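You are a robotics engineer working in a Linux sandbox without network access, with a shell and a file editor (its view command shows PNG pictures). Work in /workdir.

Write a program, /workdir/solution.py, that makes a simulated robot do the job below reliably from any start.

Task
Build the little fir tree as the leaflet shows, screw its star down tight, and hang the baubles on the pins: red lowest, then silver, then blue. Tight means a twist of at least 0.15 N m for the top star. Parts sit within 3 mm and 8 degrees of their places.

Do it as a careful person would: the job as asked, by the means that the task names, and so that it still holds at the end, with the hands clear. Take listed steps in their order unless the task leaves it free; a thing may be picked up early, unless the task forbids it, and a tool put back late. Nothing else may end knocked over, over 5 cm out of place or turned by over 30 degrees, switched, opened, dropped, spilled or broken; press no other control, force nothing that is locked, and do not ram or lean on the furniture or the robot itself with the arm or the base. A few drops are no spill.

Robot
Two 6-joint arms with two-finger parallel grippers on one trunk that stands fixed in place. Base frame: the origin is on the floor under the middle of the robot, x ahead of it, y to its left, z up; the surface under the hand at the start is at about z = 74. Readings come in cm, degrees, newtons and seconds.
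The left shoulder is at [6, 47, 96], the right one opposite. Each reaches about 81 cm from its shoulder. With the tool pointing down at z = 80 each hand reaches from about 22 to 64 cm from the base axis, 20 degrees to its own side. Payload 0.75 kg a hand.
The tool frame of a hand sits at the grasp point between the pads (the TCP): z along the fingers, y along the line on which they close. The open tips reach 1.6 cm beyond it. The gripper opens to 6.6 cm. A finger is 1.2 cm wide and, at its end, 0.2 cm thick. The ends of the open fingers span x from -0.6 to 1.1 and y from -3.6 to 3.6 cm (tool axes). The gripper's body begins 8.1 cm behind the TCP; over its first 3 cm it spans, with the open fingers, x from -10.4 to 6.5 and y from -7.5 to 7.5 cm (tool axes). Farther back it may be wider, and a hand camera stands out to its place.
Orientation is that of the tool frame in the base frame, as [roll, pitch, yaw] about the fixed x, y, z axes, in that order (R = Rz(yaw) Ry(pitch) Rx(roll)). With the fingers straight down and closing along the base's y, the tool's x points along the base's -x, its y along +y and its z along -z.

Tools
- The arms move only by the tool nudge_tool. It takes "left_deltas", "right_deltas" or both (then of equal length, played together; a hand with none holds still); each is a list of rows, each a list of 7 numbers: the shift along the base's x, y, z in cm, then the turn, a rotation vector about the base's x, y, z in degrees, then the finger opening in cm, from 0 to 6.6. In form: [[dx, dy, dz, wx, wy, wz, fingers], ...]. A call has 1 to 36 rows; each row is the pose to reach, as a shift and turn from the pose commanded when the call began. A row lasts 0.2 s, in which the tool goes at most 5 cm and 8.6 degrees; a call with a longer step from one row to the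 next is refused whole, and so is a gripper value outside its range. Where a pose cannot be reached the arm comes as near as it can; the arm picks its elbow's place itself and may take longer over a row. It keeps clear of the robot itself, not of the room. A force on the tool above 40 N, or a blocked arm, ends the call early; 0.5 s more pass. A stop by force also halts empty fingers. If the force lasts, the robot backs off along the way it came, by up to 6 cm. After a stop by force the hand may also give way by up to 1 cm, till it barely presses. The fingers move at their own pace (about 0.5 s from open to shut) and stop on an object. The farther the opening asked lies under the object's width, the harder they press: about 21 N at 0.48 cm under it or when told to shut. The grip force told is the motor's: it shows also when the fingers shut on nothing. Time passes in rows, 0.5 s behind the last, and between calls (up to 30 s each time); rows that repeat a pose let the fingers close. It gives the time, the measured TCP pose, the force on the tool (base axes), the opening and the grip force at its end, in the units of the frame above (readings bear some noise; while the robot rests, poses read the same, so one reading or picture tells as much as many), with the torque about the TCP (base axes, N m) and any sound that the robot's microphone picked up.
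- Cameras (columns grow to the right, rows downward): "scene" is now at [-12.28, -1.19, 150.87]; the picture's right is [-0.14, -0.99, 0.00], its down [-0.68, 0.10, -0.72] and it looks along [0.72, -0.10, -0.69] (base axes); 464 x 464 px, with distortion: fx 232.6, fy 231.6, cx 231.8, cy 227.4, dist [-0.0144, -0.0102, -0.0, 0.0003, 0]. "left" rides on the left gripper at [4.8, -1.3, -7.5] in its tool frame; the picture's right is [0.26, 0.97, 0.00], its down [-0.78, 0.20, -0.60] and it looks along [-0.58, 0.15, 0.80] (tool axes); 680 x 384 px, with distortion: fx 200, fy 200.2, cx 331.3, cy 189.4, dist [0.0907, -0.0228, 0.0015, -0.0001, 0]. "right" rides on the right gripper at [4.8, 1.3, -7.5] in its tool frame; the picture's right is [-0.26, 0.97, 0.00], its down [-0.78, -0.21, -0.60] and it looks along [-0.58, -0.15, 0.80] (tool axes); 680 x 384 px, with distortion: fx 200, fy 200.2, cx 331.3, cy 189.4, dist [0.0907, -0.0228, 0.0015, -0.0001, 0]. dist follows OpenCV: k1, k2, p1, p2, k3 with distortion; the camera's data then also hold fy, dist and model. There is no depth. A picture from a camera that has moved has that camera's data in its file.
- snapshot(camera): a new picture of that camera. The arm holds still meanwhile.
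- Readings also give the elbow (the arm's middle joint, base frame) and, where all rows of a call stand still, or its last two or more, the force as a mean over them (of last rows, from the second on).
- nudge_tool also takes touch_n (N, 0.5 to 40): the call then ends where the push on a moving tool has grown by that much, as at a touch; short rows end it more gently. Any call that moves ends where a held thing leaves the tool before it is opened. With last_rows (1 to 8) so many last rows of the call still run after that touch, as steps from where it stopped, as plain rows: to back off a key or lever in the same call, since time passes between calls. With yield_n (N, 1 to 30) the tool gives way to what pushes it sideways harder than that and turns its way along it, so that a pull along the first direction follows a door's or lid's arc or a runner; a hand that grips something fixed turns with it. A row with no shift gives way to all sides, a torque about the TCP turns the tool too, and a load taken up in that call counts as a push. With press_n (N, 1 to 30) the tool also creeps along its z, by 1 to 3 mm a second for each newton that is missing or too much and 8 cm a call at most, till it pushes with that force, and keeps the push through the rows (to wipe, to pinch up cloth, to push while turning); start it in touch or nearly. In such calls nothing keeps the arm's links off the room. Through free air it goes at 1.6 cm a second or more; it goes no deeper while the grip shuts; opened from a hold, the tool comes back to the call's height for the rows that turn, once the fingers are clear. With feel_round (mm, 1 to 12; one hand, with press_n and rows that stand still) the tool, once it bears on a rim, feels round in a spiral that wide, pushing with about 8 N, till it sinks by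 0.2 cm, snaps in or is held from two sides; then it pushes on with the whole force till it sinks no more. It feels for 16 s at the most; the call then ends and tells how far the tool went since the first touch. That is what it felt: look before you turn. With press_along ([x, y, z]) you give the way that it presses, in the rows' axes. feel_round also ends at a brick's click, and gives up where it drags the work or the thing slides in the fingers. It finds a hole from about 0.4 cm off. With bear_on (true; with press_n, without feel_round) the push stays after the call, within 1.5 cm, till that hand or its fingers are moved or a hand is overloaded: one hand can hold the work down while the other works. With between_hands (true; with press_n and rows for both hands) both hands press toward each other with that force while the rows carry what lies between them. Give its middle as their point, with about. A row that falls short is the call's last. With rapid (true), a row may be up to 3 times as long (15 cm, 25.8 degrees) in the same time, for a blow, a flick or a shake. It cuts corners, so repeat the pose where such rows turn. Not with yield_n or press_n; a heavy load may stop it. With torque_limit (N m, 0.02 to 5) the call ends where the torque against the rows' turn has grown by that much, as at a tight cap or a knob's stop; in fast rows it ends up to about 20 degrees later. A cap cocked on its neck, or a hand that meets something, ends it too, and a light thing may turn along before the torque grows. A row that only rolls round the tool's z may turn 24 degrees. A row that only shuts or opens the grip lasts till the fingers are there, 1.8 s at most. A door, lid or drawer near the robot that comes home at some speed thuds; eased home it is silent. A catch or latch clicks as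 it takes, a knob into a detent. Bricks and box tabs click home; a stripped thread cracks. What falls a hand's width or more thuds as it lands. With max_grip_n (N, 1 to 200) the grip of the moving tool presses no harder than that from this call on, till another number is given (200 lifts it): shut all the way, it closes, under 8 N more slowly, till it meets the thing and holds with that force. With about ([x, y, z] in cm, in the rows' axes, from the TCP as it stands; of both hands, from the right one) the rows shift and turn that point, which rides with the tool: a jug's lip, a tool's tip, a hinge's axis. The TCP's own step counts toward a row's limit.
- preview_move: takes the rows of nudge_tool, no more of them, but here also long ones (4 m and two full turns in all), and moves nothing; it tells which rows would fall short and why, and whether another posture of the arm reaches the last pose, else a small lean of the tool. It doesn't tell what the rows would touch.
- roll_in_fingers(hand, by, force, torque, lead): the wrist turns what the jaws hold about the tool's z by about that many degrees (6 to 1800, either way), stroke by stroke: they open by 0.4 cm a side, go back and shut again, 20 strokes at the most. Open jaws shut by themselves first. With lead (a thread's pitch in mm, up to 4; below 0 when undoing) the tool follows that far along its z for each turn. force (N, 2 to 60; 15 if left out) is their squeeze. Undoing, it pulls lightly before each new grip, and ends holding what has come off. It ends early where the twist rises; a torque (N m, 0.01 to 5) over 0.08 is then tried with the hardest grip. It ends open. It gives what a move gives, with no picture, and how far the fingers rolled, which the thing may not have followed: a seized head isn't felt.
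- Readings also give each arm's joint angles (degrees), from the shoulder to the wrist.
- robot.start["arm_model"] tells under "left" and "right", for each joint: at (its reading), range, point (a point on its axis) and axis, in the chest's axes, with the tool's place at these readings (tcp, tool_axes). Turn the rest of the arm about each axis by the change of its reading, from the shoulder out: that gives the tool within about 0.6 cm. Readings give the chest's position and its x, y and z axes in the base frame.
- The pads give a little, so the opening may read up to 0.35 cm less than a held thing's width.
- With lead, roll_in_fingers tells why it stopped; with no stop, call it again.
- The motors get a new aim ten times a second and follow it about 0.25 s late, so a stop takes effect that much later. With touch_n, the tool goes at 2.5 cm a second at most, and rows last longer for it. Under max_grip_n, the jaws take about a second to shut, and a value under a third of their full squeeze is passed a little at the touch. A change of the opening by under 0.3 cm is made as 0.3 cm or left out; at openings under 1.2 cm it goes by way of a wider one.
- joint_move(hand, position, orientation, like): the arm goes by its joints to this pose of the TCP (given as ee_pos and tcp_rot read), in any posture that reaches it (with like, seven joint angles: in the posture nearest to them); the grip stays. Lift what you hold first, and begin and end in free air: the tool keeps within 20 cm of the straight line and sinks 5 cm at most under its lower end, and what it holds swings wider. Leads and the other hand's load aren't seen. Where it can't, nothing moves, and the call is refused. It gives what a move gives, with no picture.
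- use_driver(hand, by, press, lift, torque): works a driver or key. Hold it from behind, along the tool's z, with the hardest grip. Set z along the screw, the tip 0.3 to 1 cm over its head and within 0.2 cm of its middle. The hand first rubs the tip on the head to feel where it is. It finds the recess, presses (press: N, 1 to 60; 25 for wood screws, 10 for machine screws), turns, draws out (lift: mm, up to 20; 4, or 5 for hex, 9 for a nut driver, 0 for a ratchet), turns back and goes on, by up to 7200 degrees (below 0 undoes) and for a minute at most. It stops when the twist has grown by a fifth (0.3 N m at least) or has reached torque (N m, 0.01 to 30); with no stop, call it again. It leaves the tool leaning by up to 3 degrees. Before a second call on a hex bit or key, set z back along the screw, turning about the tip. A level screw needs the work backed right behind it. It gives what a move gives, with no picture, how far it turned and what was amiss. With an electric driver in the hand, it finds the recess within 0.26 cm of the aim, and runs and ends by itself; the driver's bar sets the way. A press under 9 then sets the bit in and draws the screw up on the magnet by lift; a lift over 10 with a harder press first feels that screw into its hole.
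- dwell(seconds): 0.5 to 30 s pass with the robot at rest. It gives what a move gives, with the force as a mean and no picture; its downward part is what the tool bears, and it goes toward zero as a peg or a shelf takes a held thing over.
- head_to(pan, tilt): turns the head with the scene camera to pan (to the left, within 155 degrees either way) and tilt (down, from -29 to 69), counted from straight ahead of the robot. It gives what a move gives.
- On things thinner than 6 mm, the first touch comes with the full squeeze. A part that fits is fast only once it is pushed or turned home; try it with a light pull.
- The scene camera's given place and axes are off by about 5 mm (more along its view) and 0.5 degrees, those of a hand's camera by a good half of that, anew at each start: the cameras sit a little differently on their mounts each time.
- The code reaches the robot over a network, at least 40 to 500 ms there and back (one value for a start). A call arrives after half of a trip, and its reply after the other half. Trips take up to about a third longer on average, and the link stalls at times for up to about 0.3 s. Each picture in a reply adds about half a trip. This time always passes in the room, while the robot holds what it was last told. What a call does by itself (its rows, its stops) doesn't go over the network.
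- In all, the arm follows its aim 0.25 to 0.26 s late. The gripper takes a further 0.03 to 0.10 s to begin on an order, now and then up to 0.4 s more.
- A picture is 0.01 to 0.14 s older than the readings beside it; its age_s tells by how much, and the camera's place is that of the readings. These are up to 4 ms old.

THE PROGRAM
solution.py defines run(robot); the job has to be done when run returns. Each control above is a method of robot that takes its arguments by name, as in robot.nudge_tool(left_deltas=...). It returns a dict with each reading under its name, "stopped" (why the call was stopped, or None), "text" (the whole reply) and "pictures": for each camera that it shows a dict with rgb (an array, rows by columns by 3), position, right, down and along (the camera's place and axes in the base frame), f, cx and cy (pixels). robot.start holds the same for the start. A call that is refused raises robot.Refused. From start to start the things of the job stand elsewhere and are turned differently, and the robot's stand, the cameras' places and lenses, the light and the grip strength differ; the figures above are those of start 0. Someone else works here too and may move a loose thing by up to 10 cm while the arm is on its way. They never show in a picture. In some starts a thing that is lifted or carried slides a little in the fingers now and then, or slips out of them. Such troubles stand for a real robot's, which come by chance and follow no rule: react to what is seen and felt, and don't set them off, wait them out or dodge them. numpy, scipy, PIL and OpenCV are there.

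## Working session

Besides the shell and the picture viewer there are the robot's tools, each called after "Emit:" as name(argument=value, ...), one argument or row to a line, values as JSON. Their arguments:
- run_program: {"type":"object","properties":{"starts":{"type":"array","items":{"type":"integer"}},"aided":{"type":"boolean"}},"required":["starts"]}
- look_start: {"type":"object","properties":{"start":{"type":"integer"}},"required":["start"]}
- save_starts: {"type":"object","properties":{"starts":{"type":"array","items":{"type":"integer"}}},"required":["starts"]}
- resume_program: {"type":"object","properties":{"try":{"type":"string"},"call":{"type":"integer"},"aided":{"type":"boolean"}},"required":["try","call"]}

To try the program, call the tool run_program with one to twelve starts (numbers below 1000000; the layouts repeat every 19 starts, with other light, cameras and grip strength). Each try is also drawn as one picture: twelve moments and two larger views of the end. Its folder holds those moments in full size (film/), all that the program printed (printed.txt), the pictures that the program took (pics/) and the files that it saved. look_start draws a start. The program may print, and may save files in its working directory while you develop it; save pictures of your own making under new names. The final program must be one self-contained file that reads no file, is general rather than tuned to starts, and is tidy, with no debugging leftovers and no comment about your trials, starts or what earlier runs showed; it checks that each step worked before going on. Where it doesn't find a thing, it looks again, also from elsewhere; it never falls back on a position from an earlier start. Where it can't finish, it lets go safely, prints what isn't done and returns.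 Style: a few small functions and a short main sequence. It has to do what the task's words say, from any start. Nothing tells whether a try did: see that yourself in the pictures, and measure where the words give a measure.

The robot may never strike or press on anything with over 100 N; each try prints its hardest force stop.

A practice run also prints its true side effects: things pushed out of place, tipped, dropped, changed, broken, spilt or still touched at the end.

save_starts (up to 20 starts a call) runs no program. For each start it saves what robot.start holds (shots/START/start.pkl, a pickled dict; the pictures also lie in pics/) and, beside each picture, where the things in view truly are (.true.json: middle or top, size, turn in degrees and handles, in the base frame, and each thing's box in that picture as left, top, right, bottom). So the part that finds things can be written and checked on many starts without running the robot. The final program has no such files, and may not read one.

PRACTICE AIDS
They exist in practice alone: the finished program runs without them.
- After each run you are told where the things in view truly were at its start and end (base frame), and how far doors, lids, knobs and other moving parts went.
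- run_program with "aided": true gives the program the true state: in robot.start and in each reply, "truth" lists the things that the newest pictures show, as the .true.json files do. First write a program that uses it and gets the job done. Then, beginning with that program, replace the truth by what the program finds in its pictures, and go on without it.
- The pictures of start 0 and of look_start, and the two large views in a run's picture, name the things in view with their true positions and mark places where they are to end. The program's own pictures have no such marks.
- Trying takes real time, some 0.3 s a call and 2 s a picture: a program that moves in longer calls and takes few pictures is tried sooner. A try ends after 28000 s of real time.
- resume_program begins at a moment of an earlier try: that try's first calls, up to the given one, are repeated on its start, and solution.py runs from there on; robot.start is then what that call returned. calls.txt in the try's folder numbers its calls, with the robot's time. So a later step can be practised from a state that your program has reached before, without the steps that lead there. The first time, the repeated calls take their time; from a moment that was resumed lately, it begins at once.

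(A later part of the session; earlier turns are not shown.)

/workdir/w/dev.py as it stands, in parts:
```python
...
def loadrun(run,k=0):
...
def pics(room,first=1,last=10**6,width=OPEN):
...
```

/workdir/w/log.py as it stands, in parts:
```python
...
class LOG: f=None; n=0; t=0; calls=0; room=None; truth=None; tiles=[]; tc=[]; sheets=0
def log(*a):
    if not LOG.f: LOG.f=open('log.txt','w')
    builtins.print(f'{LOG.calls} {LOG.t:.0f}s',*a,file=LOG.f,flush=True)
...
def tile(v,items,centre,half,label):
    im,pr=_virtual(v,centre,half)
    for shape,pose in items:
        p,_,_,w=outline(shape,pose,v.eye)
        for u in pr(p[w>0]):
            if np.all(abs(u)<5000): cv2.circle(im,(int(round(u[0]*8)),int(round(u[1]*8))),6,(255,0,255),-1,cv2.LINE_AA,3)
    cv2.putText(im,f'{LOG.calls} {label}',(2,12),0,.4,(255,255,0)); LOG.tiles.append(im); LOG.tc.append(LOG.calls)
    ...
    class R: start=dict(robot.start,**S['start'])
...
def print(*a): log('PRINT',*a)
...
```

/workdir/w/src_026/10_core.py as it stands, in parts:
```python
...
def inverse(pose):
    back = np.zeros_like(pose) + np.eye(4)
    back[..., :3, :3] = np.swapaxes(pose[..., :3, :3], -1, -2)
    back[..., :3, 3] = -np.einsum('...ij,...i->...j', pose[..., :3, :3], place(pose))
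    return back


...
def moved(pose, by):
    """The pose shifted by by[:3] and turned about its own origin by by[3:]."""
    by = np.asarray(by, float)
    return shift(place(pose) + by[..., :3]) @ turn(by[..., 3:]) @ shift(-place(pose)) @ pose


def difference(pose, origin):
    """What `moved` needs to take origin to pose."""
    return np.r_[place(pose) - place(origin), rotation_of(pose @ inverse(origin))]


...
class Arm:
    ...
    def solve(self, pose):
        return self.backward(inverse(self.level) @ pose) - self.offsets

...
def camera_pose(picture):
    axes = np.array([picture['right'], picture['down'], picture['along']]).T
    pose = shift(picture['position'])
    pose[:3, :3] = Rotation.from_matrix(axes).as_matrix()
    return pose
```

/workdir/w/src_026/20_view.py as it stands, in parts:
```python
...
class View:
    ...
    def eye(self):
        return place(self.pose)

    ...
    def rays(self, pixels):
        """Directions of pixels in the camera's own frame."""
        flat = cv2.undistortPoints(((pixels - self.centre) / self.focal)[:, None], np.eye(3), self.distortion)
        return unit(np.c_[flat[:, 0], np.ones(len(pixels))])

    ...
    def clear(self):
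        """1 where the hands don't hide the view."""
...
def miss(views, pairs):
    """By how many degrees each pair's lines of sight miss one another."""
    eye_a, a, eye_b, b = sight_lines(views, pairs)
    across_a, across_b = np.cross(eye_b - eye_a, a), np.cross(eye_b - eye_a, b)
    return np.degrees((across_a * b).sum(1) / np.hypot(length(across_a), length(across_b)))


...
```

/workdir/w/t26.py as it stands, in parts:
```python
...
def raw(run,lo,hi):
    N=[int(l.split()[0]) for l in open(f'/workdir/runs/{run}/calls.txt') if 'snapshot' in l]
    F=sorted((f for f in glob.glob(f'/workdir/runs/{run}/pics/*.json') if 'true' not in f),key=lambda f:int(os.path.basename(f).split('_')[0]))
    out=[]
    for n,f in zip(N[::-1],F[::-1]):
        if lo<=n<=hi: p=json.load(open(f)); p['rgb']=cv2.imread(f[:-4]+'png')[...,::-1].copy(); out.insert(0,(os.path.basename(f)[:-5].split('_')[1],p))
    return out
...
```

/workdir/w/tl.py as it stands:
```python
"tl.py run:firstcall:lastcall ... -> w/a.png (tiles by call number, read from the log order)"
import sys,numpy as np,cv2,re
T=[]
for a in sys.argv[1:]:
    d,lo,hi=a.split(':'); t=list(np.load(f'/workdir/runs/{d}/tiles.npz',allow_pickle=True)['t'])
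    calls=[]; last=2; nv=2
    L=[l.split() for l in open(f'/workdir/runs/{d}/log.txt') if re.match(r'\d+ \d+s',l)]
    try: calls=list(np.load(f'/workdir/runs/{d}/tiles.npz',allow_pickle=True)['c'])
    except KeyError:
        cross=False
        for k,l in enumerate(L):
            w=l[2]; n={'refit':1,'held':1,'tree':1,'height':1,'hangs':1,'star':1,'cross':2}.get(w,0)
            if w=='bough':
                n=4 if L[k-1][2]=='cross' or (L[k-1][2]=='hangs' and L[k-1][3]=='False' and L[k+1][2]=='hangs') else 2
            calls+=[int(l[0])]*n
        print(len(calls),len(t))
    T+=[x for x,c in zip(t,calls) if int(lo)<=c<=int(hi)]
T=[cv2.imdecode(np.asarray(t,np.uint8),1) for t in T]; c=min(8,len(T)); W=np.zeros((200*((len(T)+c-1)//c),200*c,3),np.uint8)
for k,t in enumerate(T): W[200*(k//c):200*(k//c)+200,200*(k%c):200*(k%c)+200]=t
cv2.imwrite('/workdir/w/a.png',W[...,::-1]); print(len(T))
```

View /workdir/w/a.png

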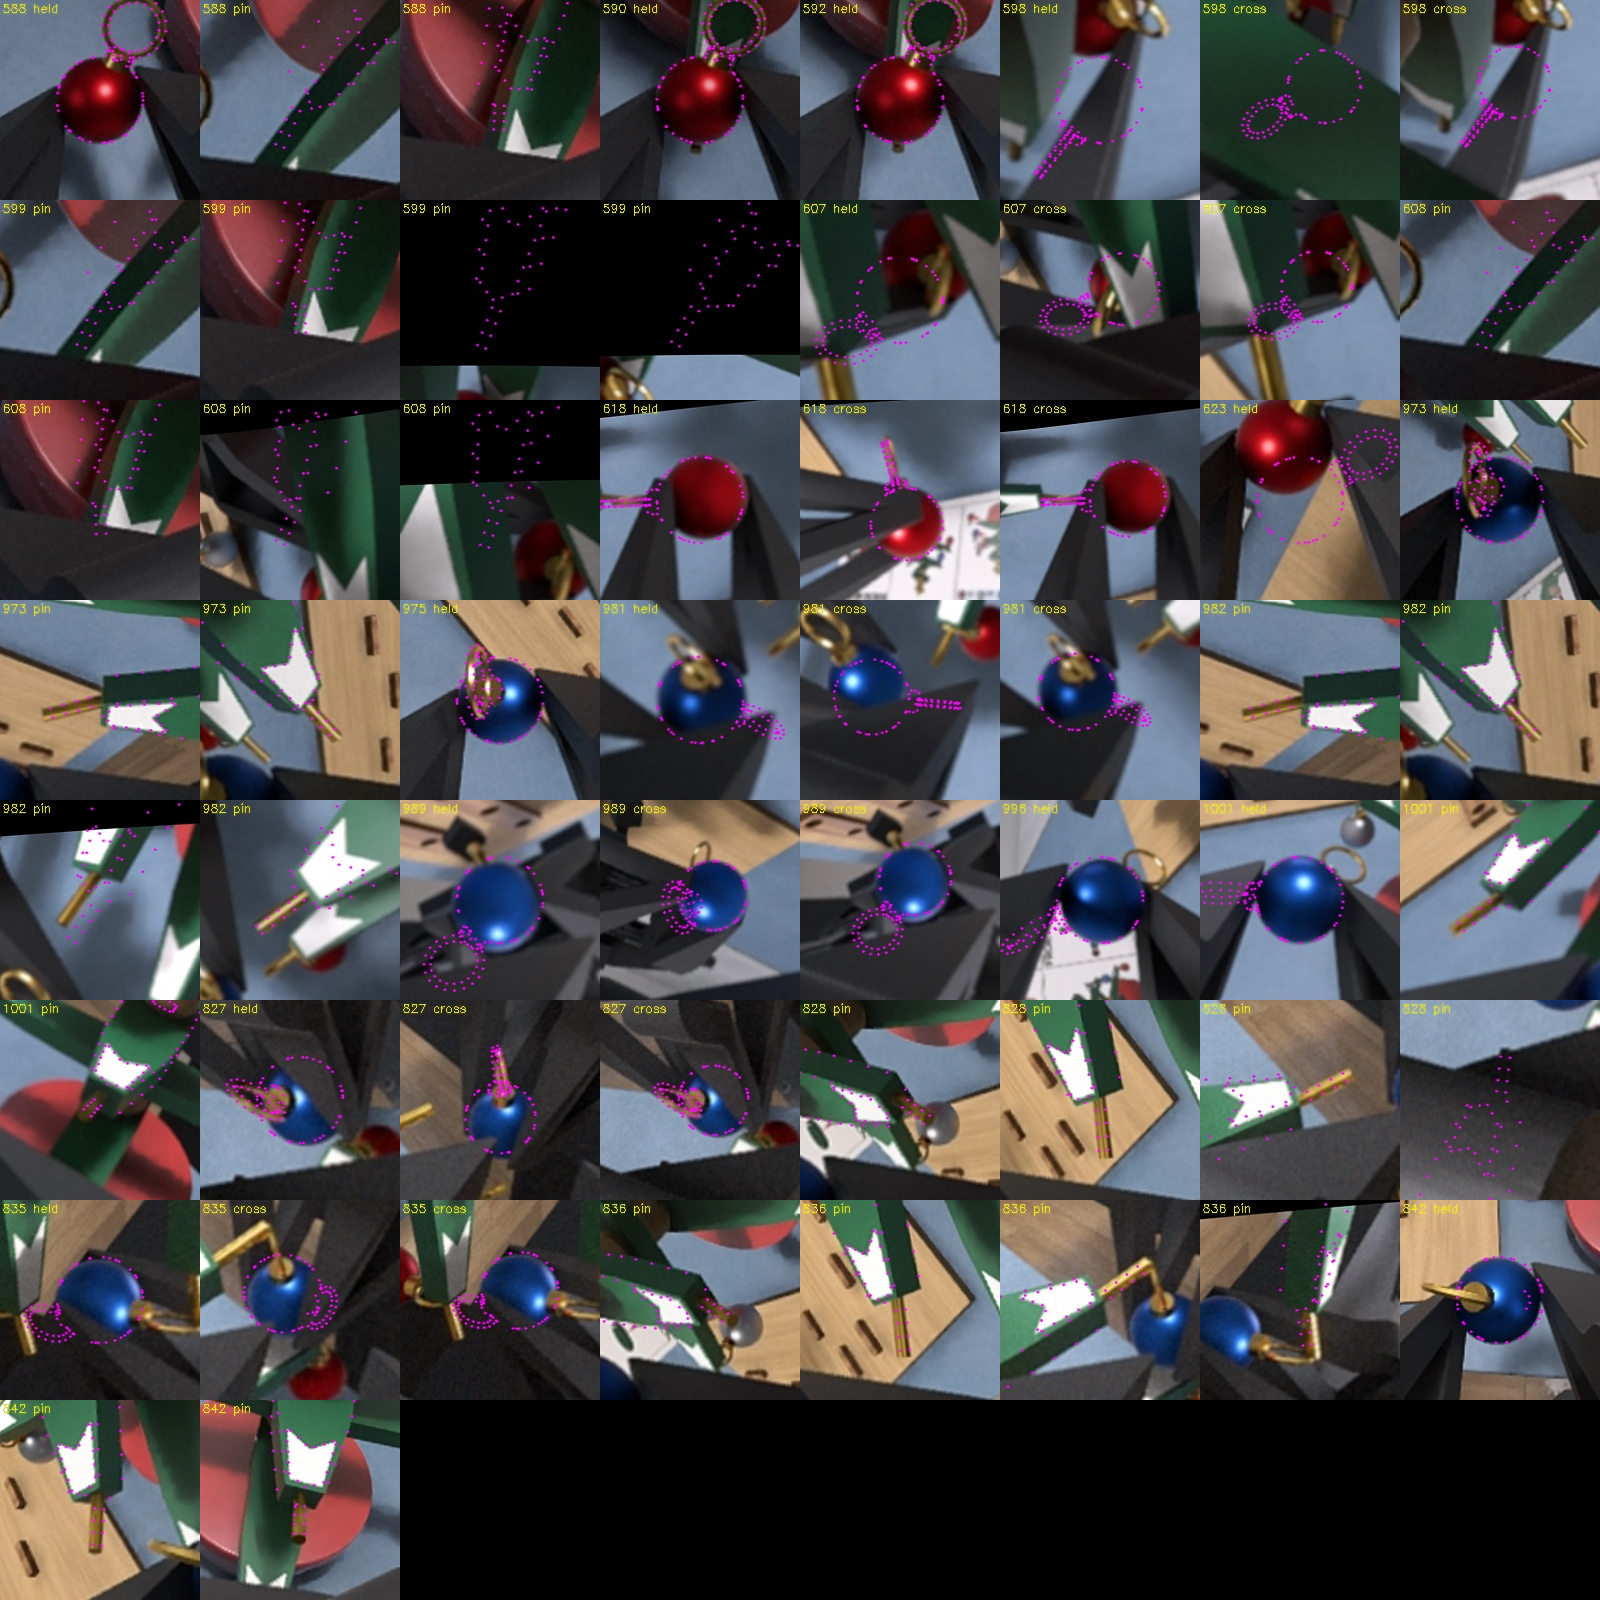

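```bash
cd /workdir; awk '($1>=470 && $1<=590)' runs/027_start58/log.txt | cut -c1-150; for s in 38 51 56 57 58 59; do echo == $s; grep " cross " runs/027_start$s/log.txt | awk '{$2="";$3="";printf "%s;",$0}'; echo; done
```

```text
482 1090s closed star left 0.7 [-0.01  0.05 -0.  ]
498 1119s closed star left 0.74 [ 0.02  0.09 -0.01]
514 1147s closed star left 0.74 [ 0.14  0.07 -0.01]
530 1176s closed star left 0.74 [ 0.18  0.21 -0.02]
546 1205s closed star left 0.74 [0.21 0.32 0.01]
550 1210s screwed 84 tq [ 0.   -0.06  0.32] [ 0.62  0.36  0.95 -0.88 -0.91  2.96]
551 1211s let go star left lag [-0.    0.01  0.  ] f [ 1.6 -2.6  2.8] 
557 1221s tree True [0.3  0.3  0.57] [37.27  4.85 73.91] -47.6 [  0.67   0.32  -0.08 -17.32]
557 1221s star height 0.02 0.76 [-0.02  0.06 21.57]
557 1221s MARK 13 crown star cpu 173
557 1221s plan red bauble right cost 2.08 pitch 85
557 1221s plan red bauble right cost 0.92 pitch 58
557 1221s plan red bauble right cost 1.28 pitch 87
557 1221s plan red bauble right cost 2.38 pitch 87
561 1237s tree True [0.55 0.55 0.55] [37.23  4.87 73.94] -47.6 [-0.04  0.02  0.03 -0.02]
561 1237s star height -0.01 0.74 [-0.04  0.01 21.54]
565 1252s closed star left 0.74 [-0.11  0.1  -0.21]
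567 1256s let go star left lag [ 0.01 -0.    0.  ] f [ 3.  -4.1  3.6] 
573 1272s tree True [0.34 0.32 0.39] [33.07  7.84 73.87] -60.8 [-4.16  2.97 -0.07  5.29]
573 1272s turned by 13 asked 19
578 1290s refit red bauble True 0.70 [ 52.46 -13.94  75.29] [-0.   -0.   -0.01  0.4   2.87 -1.52]
578 1290s plan red bauble right cost 0.98 pitch 61
582 1299s closed red bauble right 2.44 [0.14 0.11 0.11]
584 1301s held red bauble 1 0.62 [-0.01 -0.01 -0.11 -4.61  1.63  0.23]
584 1301s way cost 0.06
588 1309s held red bauble 2 0.67 [ 0.06 -0.01 -0.04 -1.13  0.43  0.01]
588 1309s bough True 0.27 [-0.02 -0.5  -0.45 -0.01 -0.    5.93]
588 1309s way cost 0.10
590 1312s held red bauble 1 0.55 [-0.04 -0.    0.09  4.64 -4.71  0.66]
590 1312s way cost 0.17
== 38
465   [0.02 0.01 0.2 ] 0.54;518   [-0.03 0. -0.25] 0.64;540   [0.25 0.24 0.6 ] 0.64;660   [-0.09 0.08 -0.11] 0.41;668   [ 0.03 0.16 -0.01] 0.59;717   [-0.04 0.08 -0.15] 0.60;725   [-0.06 0.03 0.06] 0.48;792   [ 0.02 -0.09 0.07] 0.37;801   [ 0.08 -0.4 -0.16] 0.24;851   [-0.13 -0.06 -0.1 ] 0.46;859   [0.09 0.07 0.04] 0.44;914   [-0.21 0.09 -0.09] 0.52;922   [-0.19 0.13 -0.09] 0.50;976   [0.02 0.02 0.17] 0.51;985   [-0.03 -0.08 -0.03] 0.38;
== 51
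430   [0.09 0.16 0.39] 0.56;452   [-0.05 -0.08 -0.37] 0.67;577   [0.09 0.11 0.11] 0.54;587   [0.13 0.46 0.73] 0.40;639   [-0.11 0.05 0.03] 0.44;648   [-0.08 -0.01 -0.07] 0.38;679   [-0.01 -0.03 0.03] 0.48;687   [0.08 0.03 0.12] 0.54;750   [0.02 0.02 0.14] 0.49;758   [-0.03 0.06 0.26] 0.44;788   [-0.02 0.03 0.21] 0.57;796   [-0.03 0.1 0.28] 0.39;848   [-0.09 0.1 0.1 ] 0.61;856   [0.05 0.2 0.06] 0.55;
== 56
422   [ 0.22 -0.35 0.24] 0.59;442   [ 0.09 -0.06 0.05] 0.62;563   [0.05 0.05 0.07] 0.53;573   [0.11 0.19 0.35] 0.45;627   [-0.07 0.35 0.37] 0.49;636   [-0.11 -0.02 0.13] 0.35;686   [-0.03 0.01 0.14] 0.64;694   [-0.04 -0.09 0.16] 0.38;764   [-0.1 0.08 -0.13] 0.51;773   [-0.02 0.08 -0.09] 0.43;827   [0.03 0.19 0.53] 0.54;836   [-0.1 -0.08 0.1 ] 0.35;868   [ 0.01 0.14 -0.02] 0.55;876   [0.08 0.07 0. ] 0.42;934   [-0.17 -0.06 0.15] 0.45;942   [-0.09 -0.02 0.14] 0.47;
== 57
456   [-0.16 -0.04 -0.01] 0.64;478   [-0.01 -0.01 -0.21] 0.62;600   [-0.1 -0.09 -0.11] 0.51;608   [-0.05 -0.02 0.09] 0.54;672   [-0.22 -0.09 -0.04] 0.37;681   [-0.25 0.05 0.12] 0.34;733   [-0.19 -0.13 0.01] 0.52;741   [-0.18 -0.03 0.12] 0.30;791   [-0.05 0.03 -0.07] 0.45;799   [-0.23 -0.1 -0.13] 0.36;865   [-0.26 -0.14 -0.05] 0.32;874   [-0.21 0.08 0.42] 0.48;907   [-0.06 0.08 -0.15] 0.57;915   [-0.06 0.01 -0.14] 0.46;
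== 58
423   [ 0.05 -0.19 0.05] 0.60;443   [-0.01 0.26 0.07] 0.64;598   [-0.94 0.22 -0.9 ] 0.30;607   [ 0.67 -0.41 0.17] 0.32;618   [1.25 0.31 1.52] 0.56;716   [-0.01 -0.16 0.01] 0.47;724   [-0.1 -0.19 0.05] 0.43;775   [-0.09 -0.27 -0.13] 0.37;783   [-0.06 -0.24 0.01] 0.55;841   [-0.22 -0.47 0.36] 0.35;850   [-0.13 -0.78 0.2 ] 0.26;900   [-0.11 -0.28 0.27] 0.38;909   [ 0. -0.15 0.16] 0.31;941   [-0.17 -0.39 0.25] 0.62;950   [-0.41 -0.23 0.59] 0.34;981   [-0.59 -0.42 0.73] 0.29;989   [-0.16 -0.08 0.09] 0.41;1008   [-0.14 -0.04 0.13] 0.29;1029   [ 0.03 -0.08 0.03] 0.55;1037   [ 0.07 -0.11 -0. ] 0.46;
== 59
433   [ 0.49 0.25 -0.18] 0.46;453   [ 0.03 0.18 -0.01] 0.63;571   [-0.26 -0.09 0.48] 0.35;579   [ 0.05 -0.13 0.12] 0.44;631   [0.18 0.01 0.02] 0.65;639   [ 0.09 0.09 -0.2 ] 0.44;689   [ 0.04 -0.16 -0.07] 0.62;698   [-0.07 -0.17 0.31] 0.47;729   [0.42 0.96 0.92] 0.32;737   [ 0.01 -0.21 -0.04] 0.33;789   [ 0.15 0.03 -0.16] 0.59;797   [ 0.02 -0.02 -0.06] 0.47;827   [0. 0.18 0.01] 0.27;835   [-0.01 0.13 0.34] 0.35;850   [ 0.08 -0.11 0.1 ] 0.44;907   [ 0.21 -0.24 0.1 ] 0.58;915   [ 0.04 -0.19 0.1 ] 0.49;970   [ 0.01 -0.13 0.08] 0.49;979   [ 0.04 -0.1 0.28] 0.36;
```

```bash
cd /workdir; sed -n 140,220p w/src/20_view.py; python w/tl.py 027_start58:520:588
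```

```text
        best, two = gap.argmin(1), np.partition(gap, 1, axis=1)[:, :2]
        keep = (two[:, 0] < 0.6 * two[:, 1]) & (gap.argmin(0)[best] == np.arange(len(best)))
        if keep.sum() >= 8:
            pairs.append(np.c_[np.tile([i, j], (keep.sum(), 1)), rays_i[keep], rays_j[best[keep]]])
    return np.concatenate(pairs)


def sight_lines(views, pairs):
    poses = np.array([view.pose for view in views])
    first, second = poses[pairs[:, 0].astype(int)], poses[pairs[:, 1].astype(int)]
    return (place(first), np.einsum('nij,nj->ni', first[:, :3, :3], pairs[:, 2:5]),
            place(second), np.einsum('nij,nj->ni', second[:, :3, :3], pairs[:, 5:8]))


def miss(views, pairs):
    """By how many degrees each pair's lines of sight miss one another."""
    eye_a, a, eye_b, b = sight_lines(views, pairs)
    across_a, across_b = np.cross(eye_b - eye_a, a), np.cross(eye_b - eye_a, b)
    return np.degrees((across_a * b).sum(1) / np.hypot(length(across_a), length(across_b)))


def calibrate(arms, views):
    """Finds the joint offsets and camera mounts that make the pictures agree."""
    pairs = match_features(views)
    spread = np.tile([1.5, 0.7, 0.7, 3, 3, 3] + [0.3] * 6, 2)

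    def apply(x):
        for arm, values in zip(arms, x.reshape(2, 12)):
            arm.offsets, arm.mount = values[:6], moved(arm.given_mount, values[6:])
        for view in views:
            view.locate()
        return miss(views, pairs)

    x = np.zeros(24)
    for scale in np.geomspace(3, 0.1, 10).tolist() + [0.1] * 6:
        errors = apply(x)
        slopes = np.array([(apply(x + step) - errors) / 0.01 for step in 0.01 * np.eye(24)]).T
        weights = 1 / (1 + (errors / scale) ** 2) ** 2 / 0.3 ** 2
        x = x - np.linalg.solve(slopes.T @ (slopes * weights[:, None]) + np.diag(spread ** -2),
                                slopes.T @ (weights * errors) + x / spread ** 2)
    return pairs[np.abs(apply(x)) < 0.2]


10
```

View /workdir/w/a.png

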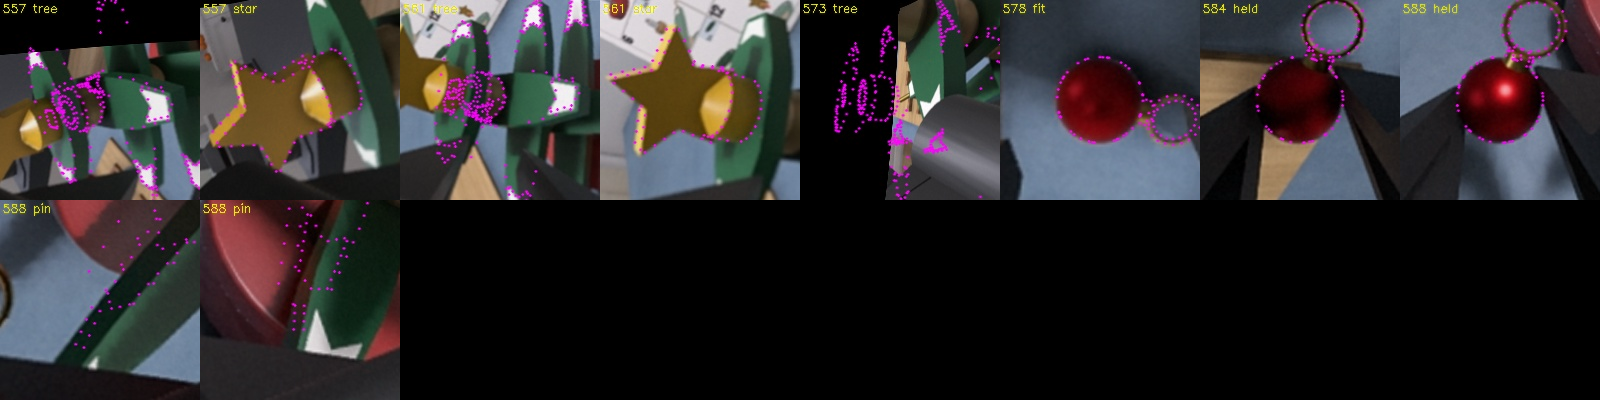

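```bash
cd /workdir; cat w/t26.py | head -20; cat > w/t30.py <<'E'
"per-view pose error of later views against the survey, by SIFT"
exec(open('/workdir/w/dev.py').read())
sift = cv2.SIFT_create(1500, contrastThreshold=0.01, enable_precise_upscale=True)
def feats(view):
    grey = cv2.cvtColor(view.rgb, cv2.COLOR_RGB2GRAY); spots, codes = sift.detectAndCompute(grey, view.clear.astype(np.uint8))
    return view.rays(np.array([s.pt for s in spots])), np.sqrt(codes / codes.sum(1, keepdims=True))
def match(a,b,i,j):
    gap = 1 - a[1] @ b[1].T; best, two = gap.argmin(1), np.partition(gap, 1, axis=1)[:, :2]
    keep = (two[:, 0] < 0.6 * two[:, 1]) & (gap.argmin(0)[best] == np.arange(len(best)))
    return np.c_[np.tile([i, j], (keep.sum(), 1)), a[0][keep], b[0][best[keep]]] if keep.sum()>=6 else np.zeros((0,8))
run=sys.argv[1]; room=loadrun(run,0); S=pics(room,1,room.call); F=[feats(v) for v in S]
L=[l.split() for l in open(f'/workdir/runs/{run}/log.txt')]
N=[int(l[0]) for l in L if len(l)>2 and l[2]=='cross']
for n in N:
    for v in pics(room,n-5,n-1,3.0):
        f=feats(v); P=np.concatenate([match(f,g,len(S),k) for k,g in enumerate(F)])
        if len(P)<15: print(n,v.n,v.arm.side,'few',len(P)); continue
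        p0=v.pose; x=np.zeros(6); sp=np.array([.5,.5,.5,2,2,2])
        def ap(x): v.pose=moved(p0,x); return miss(S+[v],P)
        for sc in np.geomspace(2,.15,10):
            e=ap(x); J=np.array([(ap(x+s)-e)/.01 for s in .01*np.eye(6)]).T; w=1/(1+(e/sc)**2)**2/.2**2
            x=x-np.linalg.solve(J.T@(J*w[:,None])+np.diag(sp**-2),J.T@(w*e)+x/sp**2)
        e0=ap(0*x); e=ap(x); inl=abs(e)<.25
        print(n,v.n,v.arm.side,'n',len(P),inl.sum(),'rms0 %.2f rms %.2f'%(np.median(abs(e0[inl])),np.median(abs(e[inl]))),x,v.joints.round(0),flush=True)
E
export OMP_NUM_THREADS=1 OPENBLAS_NUM_THREADS=1; (python w/t30.py 027_start58 > /tmp/a58 & python w/t30.py 027_start56 > /tmp/a56; wait); cat /tmp/a58; echo; cat /tmp/a56
```

```text
exec(open('/workdir/w/dev.py').read())
def raw(run,lo,hi):
    N=[int(l.split()[0]) for l in open(f'/workdir/runs/{run}/calls.txt') if 'snapshot' in l]
    F=sorted((f for f in glob.glob(f'/workdir/runs/{run}/pics/*.json') if 'true' not in f),key=lambda f:int(os.path.basename(f).split('_')[0]))
    out=[]
    for n,f in zip(N[::-1],F[::-1]):
        if lo<=n<=hi: p=json.load(open(f)); p['rgb']=cv2.imread(f[:-4]+'png')[...,::-1].copy(); out.insert(0,(os.path.basename(f)[:-5].split('_')[1],p))
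    return out
ims=[]
for run in sys.argv[1:]:
    room=loadrun(run,0); L=[l.split() for l in open(f'/workdir/runs/{run}/log.txt')]
    for k,l in enumerate(L):
        if len(l)>2 and l[2]=='cross' and L[k-1][4]=='bauble':
            n=int(l[0]); kind=KINDS[L[k-1][3]+' bauble']; R=raw(run,n-8,n)[-3:]
            H=room.arms[R[2][0]=='right']; O=H.partner; H.width=2.42; O.width=3
            H.joints=H.backward(camera_pose(R[2][1])@inverse(H.given_mount)); V=[View(p,O) for c,p in R[:2]]
            O.joints=V[1].joints; own=View(R[2][1],H); H.look=lambda own=own:own
            W=[own.within(H.pose)]
            c=best_of(kind.blob,shift(grid(np.arange(-1,1.5,.1),[0],np.arange(0,1.8,.1))),W,1)
            res=[]
423 420 left n 640 244 rms0 0.07 rms 0.03 [ 0.1  -0.07 -0.36  0.1  -0.36 -0.06] [65. 34. 73. -2. 32. 66.]
423 422 left n 145 17 rms0 0.10 rms 0.03 [ 0.76 -0.25 -0.3  -0.11  0.14 -0.07] [ 52.  46.  65. 100.  56. 158.]
443 440 right n 369 33 rms0 0.05 rms 0.08 [-0.35  0.52 -0.24  1.07 -0.71  0.08] [34. 45. 81. 89. 90. 44.]
443 442 right n 480 67 rms0 0.12 rms 0.04 [ 0.04  0.63 -0.53 -0.77 -0.77 -0.32] [ 54.  19. 122. 146.  39.  14.]
598 595 left n 328 109 rms0 0.07 rms 0.05 [ 0.31  0.03  0.41 -0.16  1.07 -0.15] [46. 46. 56. 17. 53. -6.]
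598 597 left n 705 382 rms0 0.06 rms 0.04 [ 0.12 -0.54 -1.22  0.4  -1.74  0.93] [ 66.  52.  46. -38.  66.  46.]
607 604 left n 303 168 rms0 0.07 rms 0.04 [-0.65 -0.55  0.25 -0.06  0.6   1.62] [41. 53. 58. 23. 63. -7.]
607 606 left n 420 111 rms0 0.07 rms 0.06 [-0.19 -0.82  0.65  0.54  1.04  1.22] [46. 42. 70. 19. 46. -9.]
618 615 left n 776 403 rms0 0.04 rms 0.04 [ 0.04 -0.12  0.09  0.13  0.16  0.14] [ 34.  25.  82.  23.  38. -13.]
618 617 left n 638 183 rms0 0.06 rms 0.05 [-0.5   0.1  -0.06 -0.22 -0.53  0.5 ] [ 33.  44.  43.  27.  66. -90.]
716 713 left n 294 34 rms0 0.05 rms 0.05 [ 0.09 -0.06  0.44 -0.16  2.14  0.22] [ 78.  52.  66. -75.  55.  20.]
716 715 left n 307 75 rms0 0.08 rms 0.06 [ 0.22  0.17  0.28  0.33  0.77 -0.23] [ 78.  59.  51. -67.  68. 153.]
724 721 left n 520 206 rms0 0.03 rms 0.03 [-0.03 -0.1   0.06  0.13  0.15  0.06] [ 77.  57.  51. -54.  71.  54.]
724 723 left n 181 7 rms0 0.81 rms 0.05 [-0.41  0.    0.04  1.78  0.28 -0.8 ] [ 75.  47.  69. -58.  50. -29.]
775 772 left n 534 186 rms0 0.09 rms 0.04 [ 0.07 -0.3   0.03  0.29  0.23  0.33] [ 52.  57.  37.   7.  65. -24.]
775 774 left n 459 84 rms0 0.10 rms 0.06 [-0.09 -0.1   0.13  0.15  0.34  0.16] [  40.   58.   52.   62.   52. -103.]
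783 780 left n 355 55 rms0 0.06 rms 0.04 [ 0.04  0.09 -0.08 -0.09  0.32  0.09] [ 42.  59.  42.  45.  66. -83.]
783 782 left n 473 159 rms0 0.09 rms 0.03 [ 0.14  0.22  0.31 -0.55  0.81 -0.42] [ 53.  56.  39.   1.  72. -14.]
841 838 left n 298 36 rms0 0.08 rms 0.07 [-0.4  -0.49 -0.79 -0.32  0.37  0.47] [ 55.   8. 127. 113.  27. 129.]
841 840 left n 212 13 rms0 0.21 rms 0.03 [-0.31 -0.1   0.01  0.75  0.3   0.02] [ 34.  28. 118.  96.  81. 115.]
850 846 left n 201 17 rms0 0.07 rms 0.05 [-0.34 -0.47 -0.07  1.14  0.61 -0.47] [ 32.  34. 120.  94.  94.  91.]
850 849 left n 247 52 rms0 0.07 rms 0.02 [-0.04  0.15  0.42  0.11  0.45 -0.19] [ 99.  37.  86. -56.  86. 147.]
900 896 left n 187 12 rms0 0.27 rms 0.06 [ 0.37 -0.45 -0.22 -0.35  0.98 -0.32] [ 41.  46.  67.  45.  44. -36.]
900 899 left n 468 186 rms0 0.04 rms 0.03 [ 0.05  0.08 -0.14 -0.01 -0.14 -0.16] [ 78.  38.  83. -79.  61.  49.]
909 905 left n 101 20 rms0 0.05 rms 0.04 [-0.55  0.28  0.35  0.25 -0.3   0.99] [ 35.  59.  46.  51.  83. -44.]
909 908 left n 406 167 rms0 0.04 rms 0.02 [-0.16  0.13  0.96 -0.1   1.21 -0.1 ] [ 78.  36.  85. -66.  54.  42.]
941 938 left n 420 51 rms0 0.06 rms 0.05 [ 0.31 -0.04  0.15 -0.6   0.35  0.2 ] [ 58.  12. 115.  45.  28.  21.]
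941 940 left n 176 25 rms0 0.06 rms 0.04 [ 0.51 -0.15 -0.16 -0.09 -0.02 -0.08] [ 52.  19. 127. 124.  56. 120.]
950 947 left n 158 13 rms0 0.14 rms 0.05 [ 0.   -0.31 -0.01 -1.19  0.19 -0.58] [ 53.  14. 123.  74.  28.  22.]
950 949 left n 162 11 rms0 0.42 rms 0.07 [-0.31  0.61 -0.45 -0.5  -1.06 -2.05] [ 46.  17. 120.  89.  50. 105.]
981 978 left n 225 24 rms0 0.22 rms 0.06 [-0.31 -0.78 -0.58  1.67 -1.13  0.4 ] [ 29.  19. 108.  45.  43.  29.]
981 980 left n 403 48 rms0 0.06 rms 0.05 [-0.07 -0.39 -0.1  -0.1  -0.16  0.59] [ 47.  16. 102.  -5.  40. 116.]
989 986 left n 829 353 rms0 0.04 rms 0.05 [-0.11 -0.02 -0.44 -0.11 -1.05 -0.09] [ 41.  39.  72.  21.  24. -25.]
989 988 left n 397 93 rms0 0.05 rms 0.05 [-0.07 -0.26  0.02  0.01  0.27  0.42] [  30.   59.   43.   68.   62. -125.]
1008 1005 right n 539 130 rms0 0.03 rms 0.02 [-0.07  0.62 -0.1  -0.54 -0.24 -0.65] [ 15.   1. 127.  48.  56. -19.]
1008 1007 right n 309 19 rms0 0.30 rms 0.04 [ 0.05  0.14  0.34 -0.07 -0.88  0.47] [ 15.  42.  88.  46. 104. -28.]
1029 1026 left n 613 278 rms0 0.04 rms 0.04 [ 0.02 -0.03  0.06 -0.03  0.15  0.07] [ 36.  21.  94.  29.  45. -20.]
1029 1028 left n 246 13 rms0 0.10 rms 0.09 [-0.82 -0.02 -0.19 -0.2  -0.54 -1.91] [19. 55. 67. 73. 95. 30.]
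1037 1034 left n 474 161 rms0 0.06 rms 0.05 [-0.07  0.28 -0.14 -0.23 -0.36 -0.47] [ 28.  26. 102.  52.  49.  -7.]
1037 1036 left n 232 16 rms0 0.15 rms 0.06 [-0.2  -0.28 -0.35  0.22 -0.11  0.78] [21. 47. 79. 67. 85. 73.]

422 419 left n 508 60 rms0 0.05 rms 0.05 [-0.05 -0.43  1.2   0.73  1.3   0.41] [63. 25. 79. -5. 39. 45.]
422 421 left n 1122 600 rms0 0.08 rms 0.04 [-0.25  0.54 -0.12  0.   -0.04 -0.63] [ 87.  55.  39. -64.  98. 114.]
442 439 right n 340 39 rms0 0.10 rms 0.06 [-0.31  0.32 -0.14 -0.7   0.71 -0.25] [ 35.  48.  82.  97. 100.  67.]
442 441 right n 392 52 rms0 0.08 rms 0.07 [ 0.2   0.19 -0.25  0.75  0.26 -0.28] [ 47.  25. 115. 115.  51.  11.]
563 559 left n 432 82 rms0 0.08 rms 0.04 [ 0.03 -0.09  0.12  0.38  0.36  0.  ] [ 49.  55.  42.  18.  59. -31.]
563 562 left n 937 376 rms0 0.04 rms 0.04 [ 0.01 -0.07  0.16  0.07  0.25  0.18] [ 68.  58.  41. -43.  64.  35.]
573 568 left n 174 13 rms0 0.49 rms 0.04 [-0.29  0.19 -0.29 -1.42 -1.    0.07] [ 40.  59.  47.  41.  63. -35.]
573 572 left n 373 40 rms0 0.25 rms 0.08 [-0.16  0.3  -0.29 -1.13  0.13  0.13] [  71.   60.   43.  -31.   58. -131.]
627 623 left n 188 9 rms0 1.76 rms 0.05 [-0.18  0.7   0.93 -1.48  1.75 -0.32] [ 40.  59.  52.  50.  48. -40.]
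627 626 left n 695 235 rms0 0.03 rms 0.03 [ 0.1   0.17 -0.26 -0.04 -0.33 -0.27] [ 77.  49.  66. -63.  69.   1.]
636 632 left n 620 175 rms0 0.07 rms 0.05 [-0.35 -0.19  0.2   0.32  0.35  0.81] [  33.   47.   68.   64.   56. -110.]
636 635 left n 438 56 rms0 0.05 rms 0.04 [ 0.77  0.48 -0.18 -0.19 -0.09 -0.96] [ 75.  37.  83. -53.  46.   4.]
686 683 left n 928 413 rms0 0.05 rms 0.03 [-0.06  0.05 -0.02  0.02  0.01 -0.05] [ 67.  58.  39. -38.  68.  34.]
686 685 left n 402 74 rms0 0.08 rms 0.05 [-0.14 -0.1  -0.35  0.22 -0.77  0.26] [ 48.  58.  37.  13.  62. -20.]
694 691 left n 709 210 rms0 0.04 rms 0.03 [-0.01  0.18  0.49 -0.06  0.76 -0.26] [ 71.  57.  48. -44.  66.   3.]
694 693 left n 384 51 rms0 0.09 rms 0.04 [-0.18  0.17  0.19  0.27  0.37 -1.01] [ 48.  60.  35.   8.  69. -18.]
764 761 left n 449 62 rms0 0.10 rms 0.06 [ 0.07 -0.16  0.13  0.22  0.43  0.22] [ 54.  53.  41.  18.  67. -50.]
764 763 left n 603 117 rms0 0.08 rms 0.03 [ 0.19 -0.06  0.28  0.11  0.31  0.09] [ 75.  17. 113. -89.  29. -82.]
773 770 left n 285 12 rms0 0.32 rms 0.04 [ 0.44 -0.09 -0.61 -0.88 -0.2  -1.17] [ 53.  57.  37.  19.  72. -68.]
773 772 left n 587 129 rms0 0.07 rms 0.04 [ 0.39  0.5  -1.37 -0.09 -1.5  -0.79] [ 65.  11. 107. -12.  26. -22.]
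827 823 left n 551 159 rms0 0.03 rms 0.03 [ 0.46  0.4   0.49 -0.28  1.28 -0.71] [44. 54. 44. 28. 72.  9.]
827 826 left n 925 436 rms0 0.04 rms 0.03 [-0.01  0.12 -0.31 -0.08 -0.39 -0.02] [ 75.  47.  64. -63.  68.  63.]
836 832 left n 217 24 rms0 0.08 rms 0.04 [ 0.01 -0.15 -0.04  0.03  0.16 -0.14] [ 39.  58.  40.  37.  80. -25.]
836 835 left n 434 50 rms0 0.06 rms 0.04 [-0.62 -0.76 -0.22  1.18 -0.87  0.91] [ 76.  32.  90. -68.  45. -16.]
868 865 left n 473 60 rms0 0.05 rms 0.05 [-0.39  0.22 -0.15 -0.26 -0.28 -0.16] [ 52.  16. 115.  42.  36.  17.]
868 867 left n 391 31 rms0 0.07 rms 0.04 [-0.07  0.14  0.19  0.14  0.61  0.36] [  53.   24.   80.   27.   63. -108.]
876 873 left n 282 19 rms0 0.59 rms 0.06 [-0.1  -0.29  0.25 -2.47 -0.7   0.35] [ 44.  19. 123.  82.  49.  41.]
876 875 left n 349 11 rms0 0.72 rms 0.06 [ 0.09 -0.22  0.32 -1.21  0.23 -0.47] [ 44.  15. 121.  88.  50. 112.]
934 931 left n 640 178 rms0 0.06 rms 0.03 [-0.07 -0.14 -0.07 -0.15  0.04  0.34] [ 80.  27. 102. -95.  52.  74.]
934 933 left n 339 65 rms0 0.07 rms 0.05 [-0.36 -0.07  0.18  0.15 -0.01  0.26] [ 48.  56.  38.  25.  80. -39.]
942 939 left n 363 42 rms0 0.06 rms 0.03 [ 0.14 -0.07 -0.26 -1.36  0.15  0.28] [ 70.  20. 105. -29.  32. 137.]
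942 941 left n 238 8 rms0 0.30 rms 0.03 [-0.43  0.57  0.3   0.08  0.16  0.28] [  71.   19.  115. -121.   22.   68.]
```

```bash
cd /workdir; cat > w/t31.py <<'E'
exec(open('/workdir/w/t26.py').read().split("ims=[]")[0])
for run in sys.argv[1:]:
    room=loadrun(run,0); L=[l.split() for l in open(f'/workdir/runs/{run}/log.txt')]
    for k,l in enumerate(L):
        if len(l)>2 and l[2]=='cross':
            n=int(l[0]); R=raw(run,n-9,n); c=R[-1][0]; own=[p for s,p in R if s==c]
            if len(own)>1 and L[k-2][2]=='held':
                H=room.arms[c=='right']; a,b=[camera_pose(p)@inverse(H.given_mount) for p in own[-2:]]
                print(run[-2:],n,c,difference(b,a),'| held',' '.join(L[k-2][-7:]),'| cross',' '.join(l[3:]))
E
python w/t31.py 027_start58 027_start56 027_start59 027_start38; sed -n '590,600p' runs/027_start58/calls.txt; ls runs/027_start58/pics | tail -4; cat runs/027_start58/pics/$(ls runs/027_start58/pics | grep json | tail -1)
```

```text
58 443 left [ 0.   -0.02 -0.95  1.52  0.29  0.33] | held 0.07 [-0.04 -0. 0. 0.14 1.86 0.03] | cross [-0.01 0.26 0.07] 0.64
58 598 right [-0.31  0.42 -1.16  1.76  0.24  0.43] | held [ 0.03 -0. -0.03 1.1 -1.56 0.91] | cross [-0.94 0.22 -0.9 ] 0.30
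58 716 right [-0.31  1.02 -0.37 -2.22 -1.41  0.  ] | held [ 0.04 0.01 0.01 1.71 -1.75 -1.04] | cross [-0.01 -0.16 0.01] 0.47
58 775 right [-0.39  1.09 -0.17  0.53 -0.29  1.02] | held 0.62 [-0.12 0. 0.05 -0.83 -0.66 0.21] | cross [-0.09 -0.27 -0.13] 0.37
58 841 right [ 0.76  0.59 -0.54 -1.19  0.58 -0.04] | held 0.59 [-0.03 -0.01 -0.08 -0.83 -0.36 0.33] | cross [-0.22 -0.47 0.36] 0.35
58 900 right [-0.44  1.01 -0.3   1.24 -0.07  0.59] | held 0.55 [-0.04 -0. 0.13 0.09 0.96 0.92] | cross [-0.11 -0.28 0.27] 0.38
58 941 right [ 0.85  0.35 -0.3   0.69 -4.19 -0.22] | held 0.56 [-0. -0. -0.05 -0.8 3.81 1.06] | cross [-0.17 -0.39 0.25] 0.62
58 981 right [-0.76 -0.25 -0.32 -3.52 -1.82  1.98] | held [ 0.07 -0.01 -0.13 -3.26 1.31 2.05] | cross [-0.59 -0.42 0.73] 0.29
58 1029 right [-0.48 -0.58 -0.32 -1.48 -0.66 -1.42] | held [ 0.04 -0.01 -0.04 -0.43 1.96 -0.29] | cross [ 0.03 -0.08 0.03] 0.55
56 442 left [ 0.07 -0.07 -1.16  1.24  0.22  0.08] | held [-0.06 -0. 0.03 0.21 1.13 0. ] | cross [ 0.09 -0.06 0.05] 0.62
56 563 right [-0.54  1.03 -0.2   0.69 -0.76 -0.81] | held [ 0.01 -0. -0.1 1.32 0.46 0.17] | cross [0.05 0.05 0.07] 0.53
56 627 right [-0.46  0.84 -0.54 -1.32  1.05 -0.12] | held [ 0.03 -0. -0.02 1. -0.91 -0.91] | cross [-0.07 0.35 0.37] 0.49
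56 686 right [-0.44  0.98 -0.5  -2.8   1.77  1.45] | held 0.04 -0. -0.14 -1.92 2.22 -1.6 ] | cross [-0.03 0.01 0.14] 0.64
56 764 right [ 0.27  1.22 -0.1   1.51  0.33 -0.7 ] | held 0.56 [-0.04 0. 0.03 -0.44 0.02 -1.02] | cross [-0.1 0.08 -0.13] 0.51
56 827 right [-0.51  0.86 -0.65 -0.84 -0.48 -1.07] | held [ 0.08 -0. -0.12 0.83 0.77 -0.57] | cross [0.03 0.19 0.53] 0.54
56 868 right [ 0.8   0.45 -0.23 -4.31  0.48 -0.05] | held [ 0.09 0. 0.08 -3.1 -1.65 2.53] | cross [ 0.01 0.14 -0.02] 0.55
56 934 right [ 0.31  1.08 -0.43 -1.54  1.48 -1.48] | held [ 0.02 0. -0.05 0.08 -1.29 -2.49] | cross [-0.17 -0.06 0.15] 0.45
59 453 left [ 0.1  -0.06 -1.04  1.5   0.4   0.07] | held [-0.03 -0. -0.01 0.06 1.72 -0. ] | cross [ 0.03 0.18 -0.01] 0.63
59 571 right [-0.53  1.13 -0.51  2.45  1.91  2.8 ] | held 0.60 [-0.1 -0.01 -0.25 -3.88 0.31 -0.33] | cross [-0.26 -0.09 0.48] 0.35
59 631 right [-0.5   0.64 -0.31  2.49 -0.04  0.79] | held 0.54 [0.01 0.01 0.07 0.98 2.63 0.61] | cross [0.18 0.01 0.02] 0.65
59 689 right [-0.34  0.77 -0.16 -1.7  -0.5  -1.29] | held [ 0.02 -0.01 0.07 -0.37 1.62 -1.13] | cross [ 0.04 -0.16 -0.07] 0.62
59 729 right [ 0.86  0.4  -0.39 -0.24  0.51  0.55] | held [ 0. 0.01 0.07 0.03 -0.27 0.36] | cross [0.42 0.96 0.92] 0.32
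59 789 right [ 0.08  0.82 -0.51 -3.41 -0.1  -4.36] | held [-0.05 0. 0.03 -5.49 -0.56 -0.1 ] | cross [ 0.15 0.03 -0.16] 0.59
59 827 right [ 0.97 -0.27 -0.18  1.75  0.52  0.02] | held [ 0.05 -0.01 -0.16 -0.93 0.76 -0.75] | cross [0. 0.18 0.01] 0.27
59 907 right [-0.41  0.79 -0.4  -0.11  3.9   0.63] | held 0.45 [-0.15 0. 0.05 2.1 2.83 -1.34] | cross [ 0.21 -0.24 0.1 ] 0.58
59 970 right [-0.42  0.96  0.02 -0.44 -1.85 -0.62] | held [ 0. 0. 0.01 -0.93 -1.62 -0.06] | cross [ 0.01 -0.13 0.08] 0.49
38 540 right [ 0.08  0.1  -0.59  0.64 -0.35 -0.01] | held [ 0. 0. 0.03 -0.06 -0.14 0.01] | cross [0.25 0.24 0.6 ] 0.64
38 660 right [-0.75  0.86 -0.06 -1.57 -1.87  1.3 ] | held 0.53 [-0.04 -0. -0.14 -0.35 -2.32 0.51] | cross [-0.09 0.08 -0.11] 0.41
38 717 right [-0.6   0.41 -0.28 -0.81 -0.18 -1.71] | held [ 0.22 0.01 0.07 0.99 0.78 -1.12] | cross [-0.04 0.08 -0.15] 0.60
38 792 right [-0.3   0.73 -0.75  2.85 -2.67 -2.1 ] | held 0.53 [-0.03 -0. -0.16 -3.97 2.74 -0.36] | cross [ 0.02 -0.09 0.07] 0.37
38 851 right [-0.82  0.57 -0.47 -1.5   0.4   0.69] | held [ 0.12 0.01 0.13 -1.13 0.92 0.34] | cross [-0.13 -0.06 -0.1 ] 0.46
38 914 right [ 0.7   0.63 -0.32 -1.11 -0.27 -0.13] | held [ 0.09 0. 0.09 0.41 1.25 -0.63] | cross [-0.21 0.09 -0.09] 0.52
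38 976 right [-0.56  0.75 -0.45  0.35  0.42 -1.78] | held [ 0.01 0. 0.03 -0.38 0.55 -1.83] | cross [0.02 0.02 0.17] 0.51
590 1312.2 s snapshot
591 1314.8 s nudge_tool
592 1314.9 s snapshot
593 1316.5 s nudge_tool
594 1321.1 s nudge_tool
595 1321.2 s snapshot
596 1324.2 s nudge_tool
597 1324.4 s snapshot
598 1324.9 s snapshot
599 1330.2 s nudge_tool
600 1339.7 s nudge_tool
994_right.json
994_right.png
996_right.json
996_right.png
{"position": [26.63, 9.24, 96.03], "right": [0.3009, -0.938, 0.1719], "down": [-0.8331, -0.1708, 0.5261], "along": [-0.4641, -0.3015, -0.8329], "f": 200.0, "cx": 331.3, "cy": 189.4, "fy": 200.2, "dist": [0.0907, -0.0228, 0.0015, -0.0001, 0], "model": "radial", "age_s": 0.045}
```

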